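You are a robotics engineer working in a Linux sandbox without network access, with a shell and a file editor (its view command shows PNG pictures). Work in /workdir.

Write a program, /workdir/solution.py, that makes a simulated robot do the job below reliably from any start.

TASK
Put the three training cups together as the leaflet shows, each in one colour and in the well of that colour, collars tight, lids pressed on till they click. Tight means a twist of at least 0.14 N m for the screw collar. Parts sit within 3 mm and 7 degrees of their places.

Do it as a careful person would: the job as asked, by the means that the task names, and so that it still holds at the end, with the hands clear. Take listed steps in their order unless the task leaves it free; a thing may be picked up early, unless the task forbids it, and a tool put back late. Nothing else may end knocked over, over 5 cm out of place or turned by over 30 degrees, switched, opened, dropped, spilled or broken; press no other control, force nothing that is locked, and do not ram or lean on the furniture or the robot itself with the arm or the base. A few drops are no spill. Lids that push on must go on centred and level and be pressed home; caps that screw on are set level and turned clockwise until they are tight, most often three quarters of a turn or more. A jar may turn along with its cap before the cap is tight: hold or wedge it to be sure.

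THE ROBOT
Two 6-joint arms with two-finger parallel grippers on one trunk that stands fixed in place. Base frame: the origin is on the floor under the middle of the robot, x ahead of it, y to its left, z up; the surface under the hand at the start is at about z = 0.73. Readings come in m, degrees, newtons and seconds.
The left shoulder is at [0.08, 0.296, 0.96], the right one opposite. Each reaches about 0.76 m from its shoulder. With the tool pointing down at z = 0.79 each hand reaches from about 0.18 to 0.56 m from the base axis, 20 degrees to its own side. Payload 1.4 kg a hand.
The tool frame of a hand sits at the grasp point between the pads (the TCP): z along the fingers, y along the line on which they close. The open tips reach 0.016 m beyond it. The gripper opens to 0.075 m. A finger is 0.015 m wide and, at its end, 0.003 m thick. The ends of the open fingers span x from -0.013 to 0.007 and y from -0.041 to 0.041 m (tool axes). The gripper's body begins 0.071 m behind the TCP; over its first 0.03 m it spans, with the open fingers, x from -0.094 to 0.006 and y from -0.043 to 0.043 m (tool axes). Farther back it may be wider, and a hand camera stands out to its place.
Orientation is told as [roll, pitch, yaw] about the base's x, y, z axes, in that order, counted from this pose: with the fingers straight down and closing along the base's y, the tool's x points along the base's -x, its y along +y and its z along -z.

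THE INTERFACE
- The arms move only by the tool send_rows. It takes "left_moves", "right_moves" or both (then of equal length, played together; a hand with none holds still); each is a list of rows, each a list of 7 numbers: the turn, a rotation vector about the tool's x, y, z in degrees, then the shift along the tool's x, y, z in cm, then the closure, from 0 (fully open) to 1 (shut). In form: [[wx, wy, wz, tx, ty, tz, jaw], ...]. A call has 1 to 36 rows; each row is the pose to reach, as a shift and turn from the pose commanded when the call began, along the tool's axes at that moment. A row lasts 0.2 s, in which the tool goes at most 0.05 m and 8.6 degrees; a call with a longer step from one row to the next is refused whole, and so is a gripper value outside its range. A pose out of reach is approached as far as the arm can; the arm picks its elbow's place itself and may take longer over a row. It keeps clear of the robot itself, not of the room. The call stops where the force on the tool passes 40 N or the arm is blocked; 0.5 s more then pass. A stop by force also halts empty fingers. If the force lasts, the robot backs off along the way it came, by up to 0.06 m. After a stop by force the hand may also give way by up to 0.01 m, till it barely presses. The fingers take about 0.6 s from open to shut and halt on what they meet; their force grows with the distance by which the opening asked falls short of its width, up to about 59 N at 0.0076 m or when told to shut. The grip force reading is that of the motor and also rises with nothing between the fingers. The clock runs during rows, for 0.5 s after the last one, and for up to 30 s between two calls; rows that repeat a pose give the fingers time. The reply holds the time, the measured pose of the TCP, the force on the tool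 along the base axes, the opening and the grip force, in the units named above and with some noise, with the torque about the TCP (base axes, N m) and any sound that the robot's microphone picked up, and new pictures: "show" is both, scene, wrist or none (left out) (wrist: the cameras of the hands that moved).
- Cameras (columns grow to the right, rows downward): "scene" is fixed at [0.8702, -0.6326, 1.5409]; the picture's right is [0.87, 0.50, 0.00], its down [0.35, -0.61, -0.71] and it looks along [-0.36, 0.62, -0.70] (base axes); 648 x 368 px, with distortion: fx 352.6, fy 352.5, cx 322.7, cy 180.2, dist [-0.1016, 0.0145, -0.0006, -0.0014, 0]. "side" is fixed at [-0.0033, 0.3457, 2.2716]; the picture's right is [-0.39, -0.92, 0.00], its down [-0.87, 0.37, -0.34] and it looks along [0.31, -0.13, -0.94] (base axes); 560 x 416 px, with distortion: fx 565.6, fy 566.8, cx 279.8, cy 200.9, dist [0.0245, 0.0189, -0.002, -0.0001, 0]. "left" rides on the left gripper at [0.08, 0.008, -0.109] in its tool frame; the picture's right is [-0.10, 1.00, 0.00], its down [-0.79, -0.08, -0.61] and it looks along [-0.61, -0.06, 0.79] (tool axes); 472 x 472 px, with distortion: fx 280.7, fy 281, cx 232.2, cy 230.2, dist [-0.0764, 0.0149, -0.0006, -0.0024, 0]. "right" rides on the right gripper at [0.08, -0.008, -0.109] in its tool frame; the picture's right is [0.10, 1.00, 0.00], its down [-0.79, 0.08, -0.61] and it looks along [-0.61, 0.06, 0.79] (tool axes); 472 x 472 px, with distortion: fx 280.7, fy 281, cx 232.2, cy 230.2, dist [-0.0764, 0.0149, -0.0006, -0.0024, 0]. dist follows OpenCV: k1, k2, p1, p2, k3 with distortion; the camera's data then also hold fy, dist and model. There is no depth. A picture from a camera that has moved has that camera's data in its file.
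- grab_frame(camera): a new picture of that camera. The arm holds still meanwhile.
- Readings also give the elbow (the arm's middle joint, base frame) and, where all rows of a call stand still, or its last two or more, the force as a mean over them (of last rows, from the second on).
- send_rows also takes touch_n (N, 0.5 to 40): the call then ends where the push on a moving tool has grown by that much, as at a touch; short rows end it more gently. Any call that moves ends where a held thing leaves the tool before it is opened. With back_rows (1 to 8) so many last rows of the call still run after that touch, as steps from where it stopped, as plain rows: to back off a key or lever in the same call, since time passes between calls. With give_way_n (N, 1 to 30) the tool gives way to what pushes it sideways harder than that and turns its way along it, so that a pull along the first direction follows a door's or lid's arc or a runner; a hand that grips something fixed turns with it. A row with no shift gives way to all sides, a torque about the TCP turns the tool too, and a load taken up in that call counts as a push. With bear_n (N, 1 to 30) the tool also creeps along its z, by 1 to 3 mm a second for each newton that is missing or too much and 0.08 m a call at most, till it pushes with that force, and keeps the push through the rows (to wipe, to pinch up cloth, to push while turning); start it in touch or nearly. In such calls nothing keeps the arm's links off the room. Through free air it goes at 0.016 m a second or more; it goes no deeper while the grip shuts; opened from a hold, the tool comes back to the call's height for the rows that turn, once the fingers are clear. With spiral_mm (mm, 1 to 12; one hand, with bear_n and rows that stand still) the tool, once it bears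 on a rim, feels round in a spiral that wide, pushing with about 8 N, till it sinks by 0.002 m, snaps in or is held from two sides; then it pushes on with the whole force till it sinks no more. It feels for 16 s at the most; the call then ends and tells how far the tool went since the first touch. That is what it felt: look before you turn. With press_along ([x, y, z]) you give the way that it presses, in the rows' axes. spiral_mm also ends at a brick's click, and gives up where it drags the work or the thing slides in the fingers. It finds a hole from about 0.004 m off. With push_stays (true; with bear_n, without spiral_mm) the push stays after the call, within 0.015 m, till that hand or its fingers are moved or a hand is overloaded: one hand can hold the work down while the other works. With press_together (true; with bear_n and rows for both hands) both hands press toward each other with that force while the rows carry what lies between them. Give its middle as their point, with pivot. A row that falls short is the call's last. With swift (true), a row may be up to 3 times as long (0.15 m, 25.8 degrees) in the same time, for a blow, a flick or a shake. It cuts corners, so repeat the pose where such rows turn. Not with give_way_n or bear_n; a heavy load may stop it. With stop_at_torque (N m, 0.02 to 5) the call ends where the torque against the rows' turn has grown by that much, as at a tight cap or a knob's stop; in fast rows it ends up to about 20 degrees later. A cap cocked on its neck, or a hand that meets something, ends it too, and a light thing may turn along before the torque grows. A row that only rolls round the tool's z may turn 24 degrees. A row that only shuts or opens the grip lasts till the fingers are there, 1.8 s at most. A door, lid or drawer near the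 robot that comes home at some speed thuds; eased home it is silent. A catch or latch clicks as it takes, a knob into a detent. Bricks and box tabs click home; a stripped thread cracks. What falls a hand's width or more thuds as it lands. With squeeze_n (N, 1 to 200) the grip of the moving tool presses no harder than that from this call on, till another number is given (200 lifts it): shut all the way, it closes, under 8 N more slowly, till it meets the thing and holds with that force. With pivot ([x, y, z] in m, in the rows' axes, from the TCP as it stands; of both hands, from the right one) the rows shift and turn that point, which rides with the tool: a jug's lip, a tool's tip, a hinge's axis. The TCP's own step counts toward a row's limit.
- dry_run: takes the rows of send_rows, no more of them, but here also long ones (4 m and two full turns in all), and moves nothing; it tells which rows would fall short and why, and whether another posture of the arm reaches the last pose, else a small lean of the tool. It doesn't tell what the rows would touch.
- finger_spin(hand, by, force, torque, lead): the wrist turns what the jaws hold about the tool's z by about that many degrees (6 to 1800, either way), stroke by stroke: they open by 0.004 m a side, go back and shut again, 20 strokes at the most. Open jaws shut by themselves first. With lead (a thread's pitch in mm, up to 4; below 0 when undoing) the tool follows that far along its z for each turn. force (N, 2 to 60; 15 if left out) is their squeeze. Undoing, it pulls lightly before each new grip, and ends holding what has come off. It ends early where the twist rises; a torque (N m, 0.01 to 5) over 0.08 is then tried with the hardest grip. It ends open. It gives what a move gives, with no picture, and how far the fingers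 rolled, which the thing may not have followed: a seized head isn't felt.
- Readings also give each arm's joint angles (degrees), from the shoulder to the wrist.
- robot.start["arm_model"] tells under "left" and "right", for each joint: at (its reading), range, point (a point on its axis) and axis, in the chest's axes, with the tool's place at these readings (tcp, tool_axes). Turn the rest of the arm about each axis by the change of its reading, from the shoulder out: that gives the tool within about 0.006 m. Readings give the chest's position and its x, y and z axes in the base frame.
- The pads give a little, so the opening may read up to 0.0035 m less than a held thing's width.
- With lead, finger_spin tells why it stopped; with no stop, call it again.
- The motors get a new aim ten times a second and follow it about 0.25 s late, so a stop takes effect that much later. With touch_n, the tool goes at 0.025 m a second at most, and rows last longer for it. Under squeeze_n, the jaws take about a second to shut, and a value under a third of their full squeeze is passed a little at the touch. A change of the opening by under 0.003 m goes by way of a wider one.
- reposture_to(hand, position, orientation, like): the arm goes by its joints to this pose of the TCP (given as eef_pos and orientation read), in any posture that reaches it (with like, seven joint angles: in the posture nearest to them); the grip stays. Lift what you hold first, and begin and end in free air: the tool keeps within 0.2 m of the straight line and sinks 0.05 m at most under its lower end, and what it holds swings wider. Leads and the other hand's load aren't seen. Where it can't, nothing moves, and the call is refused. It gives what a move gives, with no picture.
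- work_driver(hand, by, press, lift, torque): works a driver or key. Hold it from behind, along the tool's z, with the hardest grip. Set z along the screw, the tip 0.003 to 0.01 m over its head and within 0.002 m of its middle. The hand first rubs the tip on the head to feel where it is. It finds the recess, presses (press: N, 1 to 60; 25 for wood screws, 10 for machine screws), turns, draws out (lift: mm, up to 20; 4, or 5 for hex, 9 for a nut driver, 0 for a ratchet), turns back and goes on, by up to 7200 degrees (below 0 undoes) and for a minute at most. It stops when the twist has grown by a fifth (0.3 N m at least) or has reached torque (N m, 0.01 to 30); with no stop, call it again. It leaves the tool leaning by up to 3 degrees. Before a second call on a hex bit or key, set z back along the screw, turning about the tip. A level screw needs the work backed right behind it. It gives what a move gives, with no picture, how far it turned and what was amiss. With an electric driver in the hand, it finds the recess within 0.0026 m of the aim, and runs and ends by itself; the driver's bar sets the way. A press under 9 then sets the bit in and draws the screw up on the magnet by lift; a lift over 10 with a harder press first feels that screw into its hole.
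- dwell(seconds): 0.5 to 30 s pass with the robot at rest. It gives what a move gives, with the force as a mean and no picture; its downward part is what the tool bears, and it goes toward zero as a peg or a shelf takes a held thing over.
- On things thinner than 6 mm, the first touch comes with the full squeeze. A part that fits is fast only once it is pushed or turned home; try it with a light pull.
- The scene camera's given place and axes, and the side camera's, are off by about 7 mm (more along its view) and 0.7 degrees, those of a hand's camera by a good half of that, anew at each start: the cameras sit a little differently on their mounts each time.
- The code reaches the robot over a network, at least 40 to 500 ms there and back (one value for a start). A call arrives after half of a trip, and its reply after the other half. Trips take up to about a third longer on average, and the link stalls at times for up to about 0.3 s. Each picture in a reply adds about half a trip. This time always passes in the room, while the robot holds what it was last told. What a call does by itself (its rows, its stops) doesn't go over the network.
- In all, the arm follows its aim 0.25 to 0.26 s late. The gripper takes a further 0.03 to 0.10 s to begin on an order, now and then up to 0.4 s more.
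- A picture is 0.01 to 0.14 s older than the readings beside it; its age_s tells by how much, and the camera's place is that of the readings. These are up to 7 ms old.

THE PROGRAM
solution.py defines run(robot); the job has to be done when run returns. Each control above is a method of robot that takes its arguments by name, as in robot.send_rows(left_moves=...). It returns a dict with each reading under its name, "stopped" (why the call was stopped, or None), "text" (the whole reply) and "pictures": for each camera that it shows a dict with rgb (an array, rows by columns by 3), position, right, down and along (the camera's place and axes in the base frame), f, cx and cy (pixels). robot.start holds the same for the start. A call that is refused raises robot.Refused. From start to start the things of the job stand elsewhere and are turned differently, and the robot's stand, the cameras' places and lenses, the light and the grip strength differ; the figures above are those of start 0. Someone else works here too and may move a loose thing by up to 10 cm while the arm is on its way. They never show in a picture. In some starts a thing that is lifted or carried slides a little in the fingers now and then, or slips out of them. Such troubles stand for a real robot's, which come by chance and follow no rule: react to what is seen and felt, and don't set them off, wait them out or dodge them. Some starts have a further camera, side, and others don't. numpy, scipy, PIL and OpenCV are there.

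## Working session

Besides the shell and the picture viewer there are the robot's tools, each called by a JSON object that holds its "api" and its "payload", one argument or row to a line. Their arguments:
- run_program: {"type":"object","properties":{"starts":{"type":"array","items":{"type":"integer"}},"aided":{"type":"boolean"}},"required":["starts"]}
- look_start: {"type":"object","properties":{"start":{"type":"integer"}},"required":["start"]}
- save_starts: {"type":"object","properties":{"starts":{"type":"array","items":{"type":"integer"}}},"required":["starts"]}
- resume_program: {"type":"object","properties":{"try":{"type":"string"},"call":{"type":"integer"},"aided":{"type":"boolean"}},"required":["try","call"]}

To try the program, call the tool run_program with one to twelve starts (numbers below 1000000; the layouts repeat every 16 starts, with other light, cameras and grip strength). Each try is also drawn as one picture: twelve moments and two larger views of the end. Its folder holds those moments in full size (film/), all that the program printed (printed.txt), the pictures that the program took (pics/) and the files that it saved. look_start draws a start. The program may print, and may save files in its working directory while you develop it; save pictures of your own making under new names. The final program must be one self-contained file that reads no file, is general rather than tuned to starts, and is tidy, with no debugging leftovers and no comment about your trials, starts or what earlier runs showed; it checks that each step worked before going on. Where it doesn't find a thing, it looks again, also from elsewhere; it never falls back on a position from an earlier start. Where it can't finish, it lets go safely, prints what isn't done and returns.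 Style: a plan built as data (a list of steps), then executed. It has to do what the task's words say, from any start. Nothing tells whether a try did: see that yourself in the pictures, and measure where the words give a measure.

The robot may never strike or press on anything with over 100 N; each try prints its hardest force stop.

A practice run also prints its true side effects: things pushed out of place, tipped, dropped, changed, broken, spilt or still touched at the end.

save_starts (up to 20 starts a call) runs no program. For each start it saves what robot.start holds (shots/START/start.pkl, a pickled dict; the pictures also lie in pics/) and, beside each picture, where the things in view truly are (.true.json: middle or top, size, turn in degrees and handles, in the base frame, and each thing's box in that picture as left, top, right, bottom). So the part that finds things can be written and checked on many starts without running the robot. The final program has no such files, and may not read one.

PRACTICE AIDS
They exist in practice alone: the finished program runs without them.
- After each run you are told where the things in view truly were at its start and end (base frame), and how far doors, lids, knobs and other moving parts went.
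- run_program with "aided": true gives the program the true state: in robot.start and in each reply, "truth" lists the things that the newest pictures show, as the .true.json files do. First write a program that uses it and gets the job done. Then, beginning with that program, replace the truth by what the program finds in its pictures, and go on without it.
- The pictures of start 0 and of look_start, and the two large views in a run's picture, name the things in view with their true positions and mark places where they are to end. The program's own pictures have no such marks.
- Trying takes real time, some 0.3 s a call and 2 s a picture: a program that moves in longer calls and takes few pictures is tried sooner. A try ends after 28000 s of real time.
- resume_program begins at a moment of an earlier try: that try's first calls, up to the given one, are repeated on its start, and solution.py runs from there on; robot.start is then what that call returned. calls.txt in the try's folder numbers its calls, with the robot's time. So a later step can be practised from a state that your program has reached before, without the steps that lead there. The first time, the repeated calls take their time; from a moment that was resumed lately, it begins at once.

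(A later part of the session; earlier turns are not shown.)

```bash
cd /workdir; ls; wc -l src/*.py; cat src/p5_plan.py
```

```text
G.pkl
__pycache__
arm_start0_left.pkl
arm_start0_right.pkl
arm_start10_left.pkl
arm_start10_right.pkl
arm_start13_left.pkl
arm_start13_right.pkl
arm_start3_left.pkl
arm_start3_right.pkl
b1.py
build.sh
c1.py
c2.py
cams.pkl
close_023_start0.pk
close_023_start3.pk
cups.py
dev
dt_004_start0_left.pkl
dt_004_start0_right.pkl
dt_004_start10_left.pkl
dt_004_start10_right.pkl
dt_004_start13_left.pkl
dt_004_start13_right.pkl
dt_004_start3_left.pkl
dt_004_start3_right.pkl
ed.py
f1.py
f2.py
fing.pkl
h1.py
h2.py
h3.py
kin0.py
lab
lk.py
lp.py
mont.py
mv.py
o1.txt
o2.txt
pg.py
pg2.py
pics
pix.npy
rl.py
runs
rv.py
s1.py
s10.py
s11.py
s2.py
s3.py
s4.py
s5.py
s6.py
s7.py
s8.py
s9.py
shots
so.py
sol.sh
solution.py
sq.sh
src
start0
t1.py
t10.py
t11.py
t2.py
t3.py
t4.py
t5.py
t6.py
t7.py
t8.py
t9.py
tr.py
tv.py
v
vo.py
zv.py
   213 src/p1_geo.py
   190 src/p2_shapes.py
   321 src/p3_vision.py
   441 src/p4_world.py
   294 src/p5_plan.py
   602 src/p6_exec.py
  2061 total

# ---------------------------------------------------------------- planning

FULL_OPENING = 75 * MM
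MAX_STRETCH, FULL_STRETCH = 0.509, 0.513
STANDOFF, LIFT, LET_GO, ROUTE_ROOM = 0.05, 0.02, 0.012, 0.02
LIGHT_PRESS, FIRM_PRESS = 11, 28

# Ways to put a part down between two grasps: tilt, number of directions, cost.
RESTS = {
    "cup": ((0, 1, 4), (90, 8, 5)),
    "ring": ((65, 12, 4),),
    "spout": ((0, 1, 4), (20, 6, 5.5)),
    "collar": ((0, 1, 4), (20, 6, 5.5)),
    "lid": ((0, 1, 4), (20, 6, 5.5)),
}

# Where a part may be pinched: a point on a cylinder's axis, that axis, the directions round it,
# the cylinder's width, how far beyond the TCP the pads meet it, the spare opening, and a cost.
Pinch = namedtuple("Pinch", "centre axis headings width pad spare cost")
PINCHES = {
    "cup": [Pinch((0, 0, 64), UP, [0], 52, 4, 23, 0)],
    "ring": [Pinch((0, 0, 2), UP, range(0, 180, 15), 56, 6, 19, 0),
             Pinch((0, 50.3, -21.5), UP, range(0, 360, 15), 8, 8, 16, 1.5),
             Pinch((0, 47.6, -35.5), (0, 0.25, 0.97), range(0, 360, 15), 8, 8, 16, 1.5),
             Pinch((25, 0, 2), (0, 1, 0), [0, 180], 4, 6, 20, 1.5)],
    "spout": [Pinch((0, 0, 32), UP, [0], 15.5, 9, 26, 0)],
    "collar": [Pinch((0, 0, 13), UP, [0], 52.5, 9, 22, 0), Pinch((0, 0, 15.5), UP, [0], 52.5, 9, 14, 0.6)],
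    "lid": [Pinch((0, 0, 16), UP, [0], 50, 9, 25, 0), Pinch((0, 0, 21), UP, [0], 50, 9, 16, 0.5)],
}
Grasp = namedtuple("Grasp", "pose swivel width opening cost")
Transfer = namedtuple("Transfer", "side grasp rest cost")


def finger_points(opening, spacing, margin=0.0):
    """Points on the inner and outer faces of both fingers, in the tool's frame."""
    rows, z = [], 16 * MM + margin
    while z > -0.055:
        back = np.interp(z, FINGER[[6, 5, 4], 2], FINGER[[6, 5, 4], 0]) - margin
        thickness = np.interp(z, FINGER[:3, 2], FINGER[:3, 1])
        step = spacing * (1 if z > -0.01 else 2.5)
        for x in np.linspace(back, 6 * MM + margin, int((6 * MM - back) / step) + 2):
            rows += [(x, sign * (opening / 2 + y), z) for sign in (1, -1) for y in (0, thickness)]
        z -= step
    return np.array(rows)


@functools.cache
def hand_points(opening):
    """Points on the fingers, the gripper's body, its camera and the wrist."""
    return np.concatenate([finger_points(opening, 6 * MM),
                           box_points((-0.094, -0.045, -0.101), (0.006, 0.045, -0.066), 0.025),
                           box_points((0.069, -0.02, -0.12), (0.091, 0.02, -0.098), 0.02),
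                           along(np.array([0.01, 0, -0.11]), np.array([0.07, 0, -0.11]), 0.015),
                           *(0.035 * circle(8) + (-0.044, 0, z) for z in (-0.13, -0.17, -0.2))])


def pinch_pose(seat, heading, pitch, pad):
    return seat @ frame(hand_axes(heading, pitch)) @ shift(1.5 * MM, 0, -pad)


@functools.cache
def symmetries(kind):
    """Turns that leave a part as it was."""
    return np.array([spin(angle * DEG) for angle in range(0, 360, 180 if kind == "ring" else 15)])


@functools.cache
def grasps(kind):
    """All ways to hold a kind of part, as one Grasp of arrays."""
    rows = []
    for pinch in PINCHES[kind]:
        seat = frame(turn((-math.atan2(pinch.axis[1], pinch.axis[2]), 0, 0)), np.array(pinch.centre) * MM)
        width, opening = pinch.width * MM, (pinch.width + pinch.spare) * MM
        fingers = np.concatenate([finger_points(gap, 3 * MM, MM) for gap in (width + 4 * MM, opening)])
        for pitch in range(-175, 181, 5):
            for heading in pinch.headings:
                pose = pinch_pose(seat, heading * DEG, pitch * DEG, pinch.pad * MM)
                inside_out = pose[0, 2] > -0.2 if pinch.centre[0] else abs(pitch) > 135
                if kind == "ring" and (inside_out or SHAPES[kind].contains(*carry(pose, fingers).T).any()):
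                    continue
                rows.append((pose, pinch.axis @ pose[:3, :3], width, opening,
                             pinch.cost + min(((pitch - 20) / 40) ** 2, 2)))
    return Grasp(*map(np.array, zip(*rows)))


def posture_cost(side, poses):
    """How awkward the tool poses are for the arm; infinite out of its range."""
    q, stretch = joints(side, poses)
    room = np.minimum(q - JOINT_RANGE[:, 0], JOINT_RANGE[:, 1] - q)
    cost = (np.maximum(stretch - 0.47, 0) / 0.035) ** 2 + ((q[..., 4] - math.pi / 2) / 1.2) ** 2 + (q[..., 5] / 2.2) ** 2
    cost = cost + (np.maximum(1 - room.min(-1) / (20 * DEG), 0)) ** 2
    return np.where((stretch < MAX_STRETCH) & (room.min(-1) > 6 * DEG), cost, np.inf)


class Planner:
    """Collision checks and choices of grasps, places and routes for the world as it stands."""
    FAR = 0.03

    def __init__(self, world, *ignored):
        self.world = world
        clouds = [carry(part.pose, part.shape.cloud) for part in world.loose() if part not in ignored]
        clouds += [carry(pose, SHAPES["peg"].cloud) for pose in world.pegs()]
        self.tree = cKDTree(np.concatenate([np.zeros((1, 3)), *clouds]), balanced_tree=False, compact_nodes=False)
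        self.boxes = [((-2, -2, 0), (2, 2, TABLE_Z)), ((-0.3, -0.47, 0), (0.175, 0.47, 0.89))]
        if world.board is not None:
            x, y = world.board[:2, 3]
            self.boxes += [((*BOARD_LOW + (x, y), 0), (*BOARD_HIGH + (x, y), BOARD_Z)),
                           ((x + 0.285, y - 0.25, 0), (2, y + 0.7, 0.81)),
                           ((0, y + 0.475, 0), (x + 0.11, 2, 0.80))]

    def gaps(self, points):
        """Distance of each point from the furniture, and from the parts."""
        fixed = np.full(points.shape[:-1], self.FAR)
        for low, high in self.boxes:
            near = points[..., 2] < high[2] + self.FAR
            outside = np.maximum(np.maximum(low - points[near], points[near] - high), 0)
            fixed[near] = np.minimum(fixed[near], np.linalg.norm(outside, axis=-1))
        return fixed, np.minimum(self.tree.query(points, distance_upper_bound=self.FAR)[0], self.FAR)

    def clearance(self, poses, points):
        return np.minimum(*self.gaps(carry(poses, points))).min(-1)

    def posture(self, side, poses):
        return posture_cost(side, self.world.nominal(side, poses))

    def hold_cost(self, side, poses, opening, rise):
        """Cost of having the hand at each pose, coming along its fingers and leaving `rise` upward."""
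        backed = poses @ shift(z=-STANDOFF)
        cost = self.posture(side, poses) + 0.2 * (self.posture(side, backed) + self.posture(side, shift(z=rise) @ poses))
        points = hand_points(round(opening, 3))
        tips = np.where(points[:, 2] > 0, 6 * MM, 0)
        for stops, stride in ((poses, 23), (poses, 1), (poses @ shift(z=-STANDOFF / 2), 3), (backed, 3)):
            live = np.isfinite(cost)
            fixed, loose = self.gaps(carry(stops[live], points[::stride]))
            room = np.minimum(fixed + tips[::stride], loose + tips[::stride] / 2).min(-1)
            blocked = (np.minimum(fixed, loose).min(-1) < 1.5 * MM) | (room < 5 * MM)
            cost[live] += np.where(blocked, np.inf, (stride == 1) * 4 * np.maximum(1 - room / 0.016, 0) ** 2)
        return cost

    def grasp_costs(self, kind, pose, rise, wanted=True, letting_go=False):
        """Costs of the wanted grasps of a part at the pose, by arm, grasp and symmetry."""
        options = grasps(kind)
        openings = options.width + LET_GO if letting_go else options.opening
        costs = np.full((len(SIDES), len(openings), len(symmetries(kind))), np.inf)
        for opening in np.unique(openings):
            some = (openings == opening) & wanted
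            poses = pose @ symmetries(kind) @ options.pose[some, None]
            for table, side in zip(costs, SIDES):
                table[some] = self.hold_cost(side, poses, opening, rise) + options.cost[some, None] / 2
        return costs

    def free_spots(self, kind):
        """Level places with room for a part, the handiest first."""
        spots, radius = [], min(SHAPES[kind].radius, 0.06)
        for x in np.arange(0.27, 0.6, 0.02):
            for y in np.arange(-0.45, 0.46, 0.03):
                ground = self.world.ground(np.array([x, y, 0]), radius + 5 * MM)
                if ground and self.world.in_work_area(np.array([x, y, 0])):
                    room = min(self.tree.query((x, y, ground + 0.015))[0] - radius, 0.06)
                    if room > 0.02:
                        spots.append((abs(x - 0.36) / 0.15 + abs(y) / 0.5 - room / 0.03, np.array([x, y, ground])))
        chosen = []
        for _, spot in sorted(spots, key=lambda entry: entry[0]):
            if len(chosen) < 4 and all(np.linalg.norm(spot - other) > 0.11 for other in chosen):
                chosen.append(spot)
        return chosen

    def rests(self, kind, spot, ways=None, extra=0):
        """(pose, cost) of the ways to put a part down at a spot between two grasps."""
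        return [(resting(kind, tilt * DEG, 2 * math.pi * i / count, spot[2], *spot[:2]), cost + extra)
                for tilt, count, cost in ways or RESTS[kind] for i in range(count)]

    def transfer(self, part, goals, rise):
        """The first move of the cheapest way to one of the (pose, cost) goals, by way of rests if need be."""
        kind = part.kind
        taking = self.grasp_costs(kind, part.pose, LIFT)
        start = taking.min(2)
        usable = np.isfinite(start).any(0)

        def tables(places, wanted):
            return [(pose, cost, self.grasp_costs(kind, pose, rise, wanted, True).min(2)) for pose, cost in places]

        def totals(places):
            return np.array([start + table + cost for _, cost, table in places])

        places = tables(goals, usable)
        if usable.any() and totals(places).min() > 6:
            ends, rests = tables(goals, True), []
            useful = usable | np.isfinite([table for _, _, table in ends]).any((0, 1))
            spots = self.free_spots(kind)
            for wanted, spot in [(useful, spot) for spot in spots] + [(True, spot) for spot in spots[:2]]:
                rests += [(pose, cost, self.grasp_costs(kind, pose, LIFT, wanted).min(2))
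                          for pose, cost in self.rests(kind, spot)]
                for _ in range(3):
                    onward = np.min([table + cost for _, cost, table in places[len(ends):] + ends], 0)
                    places = ends + [(pose, cost + (table + onward).min(), table) for pose, cost, table in rests]
                if totals(places).min() < (13 if wanted is useful else np.inf):
                    break
        costs = totals(places)
        if not np.isfinite(costs.min()):
            raise Trouble(f"there is no way to take the {part} from where it lies")
        place, arm, key = np.unravel_index(costs.argmin(), costs.shape)
        grasp = Grasp(*(column[key] for column in grasps(kind)))
        grasp = grasp._replace(pose=symmetries(kind)[taking[arm, key].argmin()] @ grasp.pose)
        return Transfer(list(SIDES)[arm], grasp, places[place][0] if place >= len(goals) else None, costs.min())

    def placing(self, places, opening, rise):
        """Of the (pose, cost) places for the held part, the handiest one as it now sits in the fingers."""
        world = self.world
        poses = np.array([pose @ symmetries(world.held.kind) for pose, _ in places])
        costs = self.hold_cost(world.hold.side, poses @ inverse(world.grip), opening, rise)
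        costs += np.array([cost for _, cost in places])[:, None]
        return poses[np.unravel_index(costs.argmin(), costs.shape)] if np.isfinite(costs.min()) else None

    def stroke(self, seat, length):
        """Arm, pitch, first and last heading of the best clockwise stroke of at most `length` round an upright part."""
        headings, options = np.arange(150, -151, -10) * DEG, []
        for side in SIDES:
            for pitch in np.arange(5, 46, 5) * DEG:
                poses = np.array([pinch_pose(seat, heading, pitch, 9 * MM) for heading in headings])
                costs = self.hold_cost(side, poses, FULL_OPENING, 0)
                costs += 0.5 * self.posture(side, np.array([pressing(side, pose, FIRM_PRESS) for pose in poses]))
                for steps in range(min(length, 50) // 10, length // 10 + 1):
                    worst = np.lib.stride_tricks.sliding_window_view(costs, steps + 1).max(1)
                    first = worst.argmin()
                    options.append((worst[first] - 0.3 * steps + ((pitch - 15 * DEG) / (20 * DEG)) ** 2,
                                    side, pitch, headings[first], headings[first + steps]))
        cost, *best = min(options)
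        if not np.isfinite(cost):
            raise Trouble("neither hand can work on this cup")
        return best

    def vantage(self, side, point, distance, swing):
        """A tool pose that shows the point in the clear part of the hand's picture, or None."""
        bearing = math.atan2(*(point - shoulder(side))[1::-1]) + swing
        for away in distance + np.arange(0, 0.1, 0.03):
            for pitch in np.arange(10, 56, 5) * DEG:
                pose = frame(hand_axes(bearing, pitch), point) @ shift(0.31 * away - 0.08, 0, 0.109 - 0.95 * away)
                if self.posture(side, pose) < 1.5 and self.clearance(pose, hand_points(FULL_OPENING)) > 0.025:
                    return pose
        return None

    def route(self, side, start, goal, points):
        """Closely spaced commands from one to another, as low as keeps the tool's `points` clear."""
        def clearance(commands):
            return self.clearance(np.array([self.world.true_pose(side, pose) for pose in commands]), points)

        ends, best = np.minimum(clearance([start, goal]) - 2 * MM, ROUTE_ROOM), None
        for level in [0, *np.arange(max(start[2, 3], goal[2, 3]) + 0.01, 1.1, 0.025)]:
            up, down = raised(side, start, level), raised(side, goal, level)
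            path = np.array([start, *straight(start, up), *joint_path(side, up, down), *straight(down, goal)])
            path[1:-1] = [within_reach(side, pose) for pose in path[1:-1]]
            need = np.min([end + 0.15 * np.linalg.norm(path[:, :3, 3] - pose[:3, 3], axis=1)
                           for end, pose in zip(ends, (start, goal))], 0)
            spare = (clearance(path) - np.minimum(need, ROUTE_ROOM)).min()
            if best is None or spare > best[0] + MM:
                best = spare, path
            if spare >= 0:
                break
        return best[1]


def straight(start, goal):
    step = offset(goal, start)
    count = math.ceil(max(np.linalg.norm(step[:3]) / 0.012, np.linalg.norm(step[3:]) / (3 * DEG), 1))
    return [nudge(start, step * (i + 1) / count) for i in range(count)]


def joint_path(side, start, goal):
    first, last = joints(side, start)[0], joints(side, goal)[0]
    count = math.ceil(max(np.linalg.norm(last - first) / (2.5 * DEG), 1))
    return [chain(side, first + (last - first) * (i + 1) / count)[0] for i in range(count)]


def pressing(side, pose, force):
    """The command that makes the soft joints press down with the force while the tool stays at the pose."""
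    return chain(side, joints(side, pose)[0] - force * jacobian(side, pose)[0][2] / JOINT_STIFFNESS)[0]


def within_reach(side, pose):
    """The pose drawn in toward the shoulder and turned as far as the arm's length and joints ask."""
    inward = unit((shoulder(side) - pose[:3, 3]) * (1, 1, 0))
    for _ in range(200):
        q, stretch = joints(side, pose)
        if stretch < FULL_STRETCH:
            break
        pose = shift(*MM * inward) @ pose
    allowed = np.clip(q, JOINT_RANGE[:, 0] + 3 * DEG, JOINT_RANGE[:, 1] - 3 * DEG)
    return pose if (allowed == q).all() else chain(side, allowed)[0]


def raised(side, pose, level):
    return within_reach(side, shift(z=max(level - pose[2, 3], 0)) @ pose)
```

```bash
cd /workdir; cat src/p6_exec.py
```

```text
# ---------------------------------------------------------------- one arm

MAX_ROWS = 36
DITHER = np.array([0.6, 1.4, -1.2, 1.0, 0.9, 0.8]) * DEG
USUAL_LAG = np.array([0, -0.1, -0.2, -0.2, 0, 0]) * DEG
FULL_SQUEEZE = 200


def paced(path, reach, swing):
    """Rows along a path, each at most `reach` and `swing` long, that start and end gently."""
    steps = [offset(b, a) for a, b in zip(path, path[1:])]
    marks = np.cumsum([0] + [max(np.linalg.norm(step[:3]) / reach, np.linalg.norm(step[3:]) / swing, 1e-6)
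                             for step in steps])
    counts = np.arange(math.ceil(marks[-1]) + 3) + 1
    speeds = np.minimum(np.minimum(counts, counts[::-1]), 3)
    places = np.interp(marks[-1] * np.cumsum(speeds) / speeds.sum(), marks, np.arange(len(path)))
    return [nudge(path[i], (place - i) * steps[i]) for place in places for i in [min(int(place), len(steps) - 1)]]


class Arm:
    """Moves one hand. Poses are true ones; commands are in the terms of the arm's readings."""

    def __init__(self, robot, world, side):
        self.robot, self.world, self.side = robot, world, side
        self.reply = robot.start
        self.command, self.opening = self.reading, FULL_OPENING
        self.lag = USUAL_LAG.copy()
        self.parked = self.adrift = False

    @property
    def reading(self):
        return tool_reading(self.reply, self.side)

    @property
    def pose(self):
        return self.world.true_pose(self.side, self.reading)

    @property
    def width(self):
        return self.reply[self.side + "_gripper_width"]

    @property
    def held(self):
        return self.world.held if self.world.held and self.world.hold.side == self.side else None

    def send(self, commands, **options):
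        """Run through the commands; gives the reason if a stop ended that early."""
        self.parked = False
        while len(commands):
            rows = []
            for step in inverse(self.command) @ np.array(commands[:MAX_ROWS]):
                rotation = turn_vector(step[:3, :3]) / DEG
                if np.linalg.norm(rotation) > 150:
                    break
                rows.append([*rotation.tolist(), *(100 * step[:3, 3]).tolist(), float(1 - self.opening / FULL_OPENING)])
            self.reply = self.robot.send_rows(**{self.side + "_moves": rows}, **options)
            stop = self.reply["stopped"] or ("out of reach" in self.reply["text"] and "a pose was out of reach")
            self.command, commands = self.reading if stop else commands[len(rows) - 1], commands[len(rows):]
            self.adrift |= bool(stop)
            part = self.held
            if part and ("left the tool" in str(stop) or self.width < self.world.hold.width - 6 * MM):
                part.pose = self.pose @ self.world.grip
                self.world.lose(part)
                raise Trouble(f"the {part} slipped out of the fingers")
            if stop:
                return stop
        return None

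    def move(self, commands):
        stop = self.send(commands)
        if stop:
            raise Trouble(f"the {self.side} arm did not get through: {stop}")

    def regain(self):
        """After a stop the command is only roughly known: set it anew, in free air."""
        if self.adrift:
            command = within_reach(self.side, self.command)
            angles = Rotation.from_matrix(command[:3, :3] @ POINTING_DOWN).as_euler("xyz", degrees=True)
            with contextlib.suppress(self.robot.Refused):
                self.reply = self.robot.reposture_to(hand=self.side, position=command[:3, 3].tolist(), orientation=angles.tolist(),
                                                     like=list(self.reply[self.side + "_joint angles"]))
                self.command, self.adrift = command, bool(self.reply["stopped"])

    def command_for(self, pose):
        reading = within_reach(self.side, self.world.reading_for(self.side, pose))
        return chain(self.side, joints(self.side, reading)[0] + self.lag)[0]

    def travel(self, pose):
        """Go to the pose through free air."""
        self.regain()
        points = hand_points(round(self.width, 3))
        if self.held:
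            points = np.r_[points, carry(self.world.grip, self.held.shape.cloud[::5])]
        path = Planner(self.world).route(self.side, self.command, self.command_for(pose), points)
        self.move([*paced(path, 0.025 if self.held else 0.04, 7.5 * DEG), path[-1]])
        self.regain()

    def glide(self, pose):
        self.move(paced([self.command, self.command_for(pose)], 0.012, 4 * DEG))

    def creep(self, *poses, pace=7 * MM, free=True):
        """Go slowly through the poses, shaking the joints a little so that friction does not hold them back."""
        path = joints(self.side, np.array(paced([self.command, *map(self.command_for, poses)], pace, 2.5 * DEG)))[0]
        sizes = [1] * (len(path) - 2) + list(np.linspace(1, 0, 7))
        self.move([chain(self.side, path[min(i + 1, len(path) - 1)] + (-1) ** i * size * DITHER)[0]
                   for i, size in enumerate(sizes)])
        behind = path[-1] - joints(self.side, self.reading)[0]
        if free and not self.adrift and np.abs(behind - self.lag).max() < 1.5 * DEG:
            self.lag += 0.25 * (behind - self.lag)

    def error(self, pose, point=(0, 0, 0)):
        """The step that is left to the pose, at a point of the tool."""
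        return offset(pose @ shift(*point), self.pose @ shift(*point))

    def settle(self, pose, tolerance=1.5 * MM):
        """Come to rest at the pose; its height counts half."""
        for _ in range(3):
            if np.linalg.norm(self.error(pose)[:3] * (1, 1, 0.5)) < tolerance:
                return
            self.creep(pose)
        if np.linalg.norm(self.error(pose)[:3]) > 6 * MM:
            raise Trouble(f"something is in the way of the {self.side} hand")

    def view(self):
        self.send([self.command], show="wrist")
        return View(self.reply, self.side)

    def look(self):
        self.world.observe(self.view())

    def open(self, opening):
        opening = min(opening, FULL_OPENING)
        if self.held:
            self.world.held = None
        if opening != self.opening:
            self.opening = opening
            self.send([self.command] * 2)

    def close(self, squeeze, width):
        """Grip a thing of the given width."""
        self.opening = 0.0
        self.send([self.command] * 2, squeeze_n=squeeze)
        if not -4.5 * MM < self.width - width < 3 * MM:
            raise Trouble(f"the {self.side} hand did not get the grip it meant to")

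    def back_off(self):
        """Draw the fingers back along their own length."""
        self.glide(self.pose @ shift(z=-STANDOFF))

    def rise(self, height):
        self.glide(shift(z=height + 4 * MM) @ self.pose)

    def park(self):
        if not self.parked:
            sign = SIDES[self.side]
            self.travel(frame(hand_axes(sign * 45 * DEG, 10 * DEG), (0.28, sign * 0.52, 0.98)))
            self.parked = True


# ---------------------------------------------------------------- the job

# For each part: what it sits on, its height over the cup's bottom when set on, how deep it
# then is in or over its base, how far above that it is clear of everything on the cup, and
# whether it is hooked over (1) or into (-1) its base.
Seat = namedtuple("Seat", "base height entry clear hook")
SEATS = {
    "cup": Seat("holder", 0.0, 19.6 * MM, 20 * MM, -1),
    "ring": Seat("cup", 80 * MM, 18 * MM, 18 * MM, 1),
    "spout": Seat("cup", 91.6 * MM, 6.3 * MM, 7 * MM, -1),
    "collar": Seat("cup", 91 * MM, 7 * MM, 39 * MM, 0),
    "lid": Seat("collar", 109.5 * MM, 2 * MM, 21 * MM, 0),
}
# A close fit is begun tipped, the low side hooked over the rim (or into it) first:
# height over the rim, shift toward the low side, tilt.
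HOOKING = np.array([(12, 3, 12), (1.5, 3, 12), (0, -2.5, 12), (-3.5, -2, 5), (-7, 0, 0)]) * (MM, MM, DEG)
HOME_HEIGHTS = {"collar": 84.5 * MM, "lid": 103.5 * MM}
SQUEEZE = 15
TIGHT_TORQUE = 0.2

SURVEY = {"left": [(0.48, 0.05), (0.64, 0.12), (0.62, 0.36), (0.42, 0.44), (0.36, 0.24)],
          "right": [(0.48, 0.0), (0.66, -0.1), (0.64, -0.33), (0.5, -0.47), (0.38, -0.34), (0.36, -0.12)]}


def alike(a, b, distance, angle):
    step = offset(a, b)
    return np.linalg.norm(step[:3]) < distance and np.linalg.norm(step[3:]) < angle


class Job:
    def __init__(self, robot):
        self.robot, self.world = robot, World()
        self.arms = {side: Arm(robot, self.world, side) for side in SIDES}
        self.chosen = {(part.kind, part.colour): part for part in self.world.parts if part.colour != WHITE}

    def arm(self, side):
        """The arm, once the other one is out of its way."""
        for other in self.arms.values():
            if other.side != side:
                other.park()
        return self.arms[side]

    # ------------------------------------------------------------ finding things

    def face(self, side, point, distance=0.3, swing=0.0):
        """Bring the hand's camera to bear on a point; gives the arm, or None if it cannot."""
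        pose = Planner(self.world).vantage(side, point, distance, swing)
        if pose is None:
            return None
        arm = self.arm(side)
        arm.travel(pose)
        arm.open(FULL_OPENING)
        return arm

    def look_at(self, point, distance=0.3, swing=0.0):
        for side in sorted(SIDES, key=lambda side: -SIDES[side] * point[1] + 0.08 * self.arms[side].parked):
            arm = self.face(side, point, distance, swing)
            if arm:
                return arm.look()

    def survey(self):
        """Look over the whole table, with the fingers in the pictures telling how each camera sits."""
        for side, places in SURVEY.items():
            arms = (self.face(side, np.array([*place, BOARD_Z]), 0.32) for place in places)
            views = [arm.view() for arm in arms if arm] + [View(self.robot.start, side)]
            self.world.mounts[side] = steady_mount(views)
            for view in views:
                self.world.observe(view)
        self.search(self.world.holder)
        self.world.surveyed = True
        for part in self.world.missing():
            self.search(part, rounds=1, needed=False)

    def search(self, part, rounds=3, needed=True):
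        """Look from more places until the part is found, first where it last was."""
        places = [np.array([*place, BOARD_Z]) for places in SURVEY.values() for place in places]
        if part.last_place is not None:
            near = np.r_[part.last_place[:2], BOARD_Z]
            places = sorted([near, *places], key=lambda place: np.linalg.norm(place - near))
        for distance, swing in ((0.29, 25 * DEG), (0.26, -25 * DEG), (0.22, 0))[:rounds]:
            for place in places:
                if part.pose is None:
                    self.look_at(place, distance, swing)
        if part.pose is None and needed:
            raise Trouble(f"the {part} is nowhere to be seen")

    # ------------------------------------------------------------ seats

    def base(self, kind, colour):
        return self.world.holder if kind == "cup" else self.chosen[SEATS[kind].base, colour]

    def seat(self, kind, colour):
        """Where the part rests when it is set on; a ring's handles then lie across the holder."""
        world, base = self.world, self.base(kind, colour)
        self.search(base)
        if kind == "cup":
            return world.well(colour)
        height = self.chosen["cup", colour].pose[2, 3] + SEATS[kind].height
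        over = base.pose[:3, 3] + base.pose[:3, 2] * (height - base.pose[2, 3])
        return shift(*over) @ spin(heading_of(world.holder.pose if world.holder.pose is not None else world.board) + math.pi / 2)

    def sits(self, part, colour):
        """Whether the part is level and at its seat."""
        gap = part.pose[:3, 3] - self.seat(part.kind, colour)[:3, 3]
        play = 4 * MM if part.kind in ("spout", "lid") else 3 * MM
        return (np.linalg.norm(gap[:2]) < play and -8 * MM * (part.kind in HOME_HEIGHTS) - 2.5 * MM < gap[2] < 2.5 * MM
                and tilt_of(part.pose) < 6 * DEG)

    def skew(self, colour):
        """How far the ring's handles are turned from lying across the holder."""
        return wrapped(heading_of(self.chosen["ring", colour].pose) - heading_of(self.seat("ring", colour)), math.pi)

    def note_fitted(self, part, colour):
        """A part that sits is level, and as near the middle of its base as its play allows."""
        seat = self.seat(part.kind, colour)
        home = part.kind in HOME_HEIGHTS
        pose = shift(*seat[:2, 3], part.pose[2, 3] if home else seat[2, 3]) @ spin(heading_of(part.pose))
        play = 1.2 * MM if part.kind == "spout" else 0.6 * MM
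        self.world.attach(part, self.base(part.kind, colour), pose, spread(play, MM if home else 0.3 * MM, 0.3 * DEG, 2 * DEG))
        part.fitted = True

    def disturb(self, colour):
        """Work on a cup may shift it in its well, and the holder on the board."""
        world = self.world
        fitted = [part for part in world.loose() if part.fitted or part is world.holder]
        world.jostle(fitted, spread(0.5 * MM, 0, 0, 0.2 * DEG))
        world.jostle([part for (_, tint), part in self.chosen.items() if tint == colour and part in fitted],
                     spread(0.5 * MM, 0, 0.1 * DEG, 0))

    def goals(self, kind, colour):
        seat = self.seat(kind, colour)
        if kind != "ring":
            return [(seat, 0)]
        return [(seat @ spin(angle * DEG), abs(angle) / 30 if abs(angle) < 20 else 4) for angle in range(-90, 90, 15)]

    # ------------------------------------------------------------ moving parts

    def pick(self, part, side, grasp):
        """Take the part, unless a close look shows that it is not where it was thought to be."""
        arm, planned = self.arm(side), part.pose @ grasp.pose
        arm.open(grasp.opening)
        arm.travel(planned @ shift(z=-STANDOFF))
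        arm.look()
        if not part.seen:
            self.world.lose(part)
        if not part.seen or not alike(part.pose @ grasp.pose, planned, 8 * MM, 10 * DEG):
            return
        hand = part.pose @ grasp.pose
        arm.creep(hand @ shift(z=-STANDOFF), hand)
        arm.settle(hand)
        arm.close(SQUEEZE, grasp.width)
        slip = offset(inverse(arm.pose) @ hand, np.eye(4))
        self.world.take(part, Hold(side, shift(slip[0], 0, slip[2]) @ inverse(grasp.pose), grasp.swivel, grasp.width))
        arm.rise(1.5 * LIFT)
        arm.look()

    def line_up(self, arm, place, tolerance):
        """Bring the held part to `place()` by sight."""
        part = arm.held
        for _ in range(3):
            arm.creep(place() @ inverse(self.world.grip))
            arm.look()
            if part.seen and np.linalg.norm(offset(place(), part.pose)[:2]) < tolerance:
                return
        if not part.seen:
            raise Trouble(f"the {part} is not to be seen in the fingers")

    def insert(self, arm, base, target):
        """Lower the held part onto `target()`, its seat on the base."""
        world, part = self.world, arm.held
        seat = SEATS[part.kind]

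        def hand(place):
            return place @ inverse(world.grip)

        def above(height):
            return shift(z=height) @ target()

        def tipped(low_side, height, aside, tilt):
            return nudge(above(seat.entry + height), np.array([0, low_side * seat.hook * aside, 0, -low_side * tilt, 0, 0]))

        def sinks(*places):
            arm.creep(*map(hand, places), pace=2.5 * MM, free=False)
            return (arm.pose @ world.grip)[2, 3] - places[-1][2, 3] < 4 * MM

        planner = Planner(world, part)
        costs = {low_side: planner.hold_cost(arm.side, hand(tipped(low_side, *HOOKING[2]))[None], arm.width, 0.01)[0]
                 for low_side in (1, -1)}
        low_side = min(costs, key=costs.get)
        way = [functools.partial(above, height) for height in (seat.entry + 7 * MM, max(seat.entry - 7 * MM, -MM))]
        if seat.hook and np.isfinite(costs[low_side]):
            way = [functools.partial(tipped, low_side, *stage) for stage in HOOKING]
        arm.travel(hand(shift(z=seat.clear - seat.entry + 0.011) @ way[0]()))
        arm.look()
        if seat.clear > seat.entry + 0.01:
            self.line_up(arm, lambda: above(seat.clear + 7 * MM), 3 * MM)
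        for _ in range(3):
            self.line_up(arm, way[0], 1.8 * MM)
            if sinks(*(place() for place in way[1:])) and (seat.entry < 0.01 or sinks(above(-MM))):
                return
            arm.creep(hand(above(seat.entry + 9 * MM)))
            world.jostle([base], spread(0.7 * MM, 0, 0, 0))
        raise Trouble(f"the {part} would not go on")

    def let_go(self, arm):
        arm.open(arm.width + LET_GO + 2 * MM)
        arm.back_off()

    def put_down(self, arm, place):
        """Put the held part on the table, to take it again with another grasp."""
        part = arm.held
        arm.travel(shift(z=LIFT) @ place @ inverse(self.world.grip))
        arm.look()
        arm.creep(shift(z=-MM) @ place @ inverse(self.world.grip), free=False)
        pose = arm.pose @ self.world.grip
        self.let_go(arm)
        self.world.put(part, *self.world.at_rest(part.kind, pose))
        arm.look()

    def set_on(self, arm, colour, place):
        """Set the held part on its seat and look whether it sits."""
        part = arm.held
        turned = spin(heading_of(place) - heading_of(self.seat(part.kind, colour)))

        def target():
            return self.seat(part.kind, colour) @ turned

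        self.insert(arm, self.base(part.kind, colour), target)
        self.let_go(arm)
        self.disturb(colour)
        self.world.attach(part, self.base(part.kind, colour), target(), spread(1.5 * MM, 1.5 * MM, 2 * DEG, 5 * DEG))
        arm.look()

    def deliver(self, part, colour, rest):
        """Bring the held part to the rest that was planned, or else to its seat if the grasp allows that."""
        planner, arm = Planner(self.world, part), self.arms[self.world.hold.side]
        place = planner.placing(self.goals(part.kind, colour) if rest is None else [(rest, 0)], arm.width + LET_GO,
                                SEATS[part.kind].clear + 0.01 if rest is None else LIFT)
        if place is None:
            self.put_aside(arm)
        elif rest is None:
            self.set_on(arm, colour, place)
        else:
            self.put_down(arm, place)

    def put_aside(self, arm):
        """Put the held part down anywhere: in one of its usual lies, or else as it is."""
        planner, part = Planner(self.world, arm.held), arm.held
        lies = [(tilt, 12, 0) for tilt, *_ in LIES[part.kind]]
        for spot in planner.free_spots(part.kind):
            place = planner.placing(planner.rests(part.kind, spot) + planner.rests(part.kind, spot, lies, 8), arm.width + LET_GO, LIFT)
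            if place is not None:
                return self.put_down(arm, place)
        raise Trouble(f"there is no place to put the {part} down")

    def empty_hands(self):
        for arm in self.arms.values():
            if arm.held:
                self.put_aside(arm)

    def choose_spout(self, colour):
        """The spout for a cup: one that is already on it, or else the nearest that is free."""
        seat = self.seat("spout", colour)[:3, 3]
        free = [part for part in self.world.parts if part.kind == "spout" and not part.fitted]
        self.chosen["spout", colour] = min(free, key=lambda part: (
            part is not self.world.held, np.inf if part.pose is None else np.linalg.norm(part.middle - seat)))

    # ------------------------------------------------------------ the steps

    def fit(self, kind, colour):
        """Get a part to its seat."""
        for _ in range(8):
            if kind == "spout":
                self.choose_spout(colour)
            part, rest = self.chosen[kind, colour], None
            if part is not self.world.held:
                self.empty_hands()
                self.search(part)
                if part.seen and self.sits(part, colour) and (kind != "ring" or abs(self.skew(colour)) < 22 * DEG):
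                    return self.note_fitted(part, colour)
                side, grasp, rest, _ = Planner(self.world, part).transfer(part, self.goals(kind, colour),
                                                                          SEATS[kind].clear + 0.01)
                self.pick(part, side, grasp)
            if part is self.world.held:
                self.deliver(part, colour, rest)
        raise Trouble(f"the {part} does not come to sit")

    def reach_round(self, part, colour, height, stroke):
        """Bring the open fingers round a part on its cup; gives the arm and its poses along a clockwise stroke."""
        def seat():
            return shift(*part.pose[:2, 3], self.chosen["cup", colour].pose[2, 3] + height)

        side, pitch, first, last = Planner(self.world, part).stroke(seat(), stroke)

        def hand(share):
            return pinch_pose(seat(), first + share * (last - first), pitch, 9 * MM)

        arm = self.arm(side)
        arm.open(FULL_OPENING)
        arm.travel(hand(0) @ shift(z=-STANDOFF))
        arm.look()
        if not (part.seen and self.sits(part, colour)):
            raise Trouble(f"the {part} no longer sits on its cup")
        arm.creep(hand(0) @ shift(z=-STANDOFF), hand(0))
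        return arm, hand, first - last

    def twist(self, arm, hand, start, end, force, **options):
        """Grip, press down with the force, turn from one share of the stroke to another and let go."""
        shares = np.linspace(start, end, 41)
        arm.settle(hand(start))
        arm.close(FULL_SQUEEZE, PINCHES["collar"][0].width * MM)
        path = [pressing(arm.side, arm.command_for(hand(share)), force) for share in shares]
        arm.move(paced([arm.command, path[0]], 0.015, 7 * DEG))
        stop = arm.send(paced(path, 0.03, 7 * DEG), **options)
        if not stop:
            arm.move(paced([arm.command, arm.command_for(hand(end))], 0.015, 7 * DEG))
        arm.open(FULL_OPENING)
        return stop

    def swing(self, arm, hand, share, colour):
        """Turn the open fingers round the collar to a share of the stroke, and look."""
        arm.regain()
        shares = np.linspace(0, 1, 41)
        now = min(shares, key=lambda share: np.linalg.norm(arm.error(hand(share))[3:]))
        arm.move(paced([arm.command, *(arm.command_for(hand(s)) for s in np.linspace(now, share, 21))], 0.03, 7.5 * DEG))
        arm.creep(hand(share))
        self.disturb(colour)
        self.world.jostle([self.chosen["collar", colour]], spread(0.2 * MM, MM, 0, 0))
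        self.world.find_heading(self.chosen["ring", colour], arm.view())

    def lack(self, part, colour):
        """How far the part is above where it ends when screwed or pressed home."""
        return part.pose[2, 3] - self.chosen["cup", colour].pose[2, 3] - HOME_HEIGHTS[part.kind]

    def screw(self, colour):
        """Turn the collar until it is down and so tight that the cup, pressed into its well, turns along."""
        world, collar, ring = self.world, self.chosen["collar", colour], self.chosen["ring", colour]
        arm, hand, stroke = self.reach_round(collar, colour, 99.5 * MM, 120)
        force, felt = LIGHT_PRESS, False
        for count in range(math.ceil(1500 * DEG / stroke)):
            if count * stroke > 470 * DEG:
                force = FIRM_PRESS
            share = min(40 * DEG / stroke, 1) if felt else 1
            before = heading_of(ring.pose)
            stop = self.twist(arm, hand, 0, share, force, stop_at_torque=3 * TIGHT_TORQUE if felt else TIGHT_TORQUE)
            self.swing(arm, hand, 0, colour)
            along = abs(wrapped(heading_of(ring.pose) - before, math.pi)) > 12 * DEG
            if felt and (along or stop) and self.lack(collar, colour) < 2 * MM:
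                break
            felt = force == FIRM_PRESS and "torque" in str(stop)
            if along or stop:
                force = FIRM_PRESS
        else:
            raise Trouble(f"the {collar} does not come tight")
        for _ in range(6):
            skew = self.skew(colour)
            if abs(skew) < 3 * DEG:
                break
            share = min(abs(skew) / stroke, 1)
            if skew < 0:
                self.swing(arm, hand, share, colour)
            self.twist(arm, hand, *((share, 0) if skew < 0 else (0, share)), 0)
            self.swing(arm, hand, 0, colour)
        arm.back_off()

    def press(self, colour):
        """Press the lid down until it clicks."""
        lid = self.chosen["lid", colour]
        arm, hand, _ = self.reach_round(lid, colour, 124 * MM, 0)
        arm.settle(hand(0))
        arm.close(40, PINCHES["lid"][0].width * MM)
        rest, clicked = arm.command, False
        for force in (15, 22, 27, 32):
            if not clicked:
                arm.send(paced([arm.command, pressing(arm.side, rest, force)], 8 * MM, 4 * DEG))
                clicked = "snap" in arm.reply["text"] or "click" in arm.reply["text"]
        arm.move(paced([arm.command, arm.reading], 0.015, 7 * DEG))
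        self.let_go(arm)
        self.world.attach(lid, self.base("lid", colour), lid.pose, spread(MM, 5 * MM, 2 * DEG, DEG))
        arm.look()
        if not clicked and self.lack(lid, colour) > 2 * MM:
            raise Trouble(f"the {lid} did not click")

    # ------------------------------------------------------------ going through the plan

    def recover(self):
        """Get the hands clear of whatever they were at."""
        for arm in self.arms.values():
            if not arm.parked:
                with contextlib.suppress(Trouble):
                    if arm.held:
                        arm.rise(LIFT)
                    else:
                        arm.open(max(arm.opening, arm.width + LET_GO))
                        arm.back_off()

    def attempt(self, step):
        """Do a step, trying anew after a trouble; tells whether it got done."""
        for _ in range(4):
            try:
                step.action(self, *step.arguments)
                return True
            except (Trouble, self.robot.Refused) as trouble:
                print(f"{step.text}: {trouble}")
                self.recover()
        with contextlib.suppress(Trouble):
            self.empty_hands()
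        return False

    def withdraw(self):
        for arm in self.arms.values():
            arm.park()


Step = namedtuple("Step", "text action arguments colour")


def for_each_cup(*stages):
    return [Step(text.format(COLOUR_NAMES[colour]), action, (*arguments, colour), colour)
            for colour in (TEAL, YELLOW, PINK) for text, action, *arguments in stages]


PLAN = [
    [Step("look over the table", Job.survey, (), None)],
    for_each_cup(("stand the {} cup in its well", Job.fit, "cup")),
    for_each_cup(("put the ring on the {} cup", Job.fit, "ring")),
    for_each_cup(("put a spout on the {} cup", Job.fit, "spout")),
    for_each_cup(("set the collar on the {} cup", Job.fit, "collar"), ("screw the {} collar tight", Job.screw)),
    for_each_cup(("set the lid on the {} cup", Job.fit, "lid"), ("press the {} lid till it clicks", Job.press)),
    [Step("take the hands away", Job.withdraw, (), None)],
]


def run(robot):
    job, undone = Job(robot), []
    for stage in PLAN:
        for step in stage:
            if step.colour is not None and step.colour in [other.colour for other in undone] or not job.attempt(step):
                undone.append(step)
    for step in undone:
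        print("Not done:", step.text)
```

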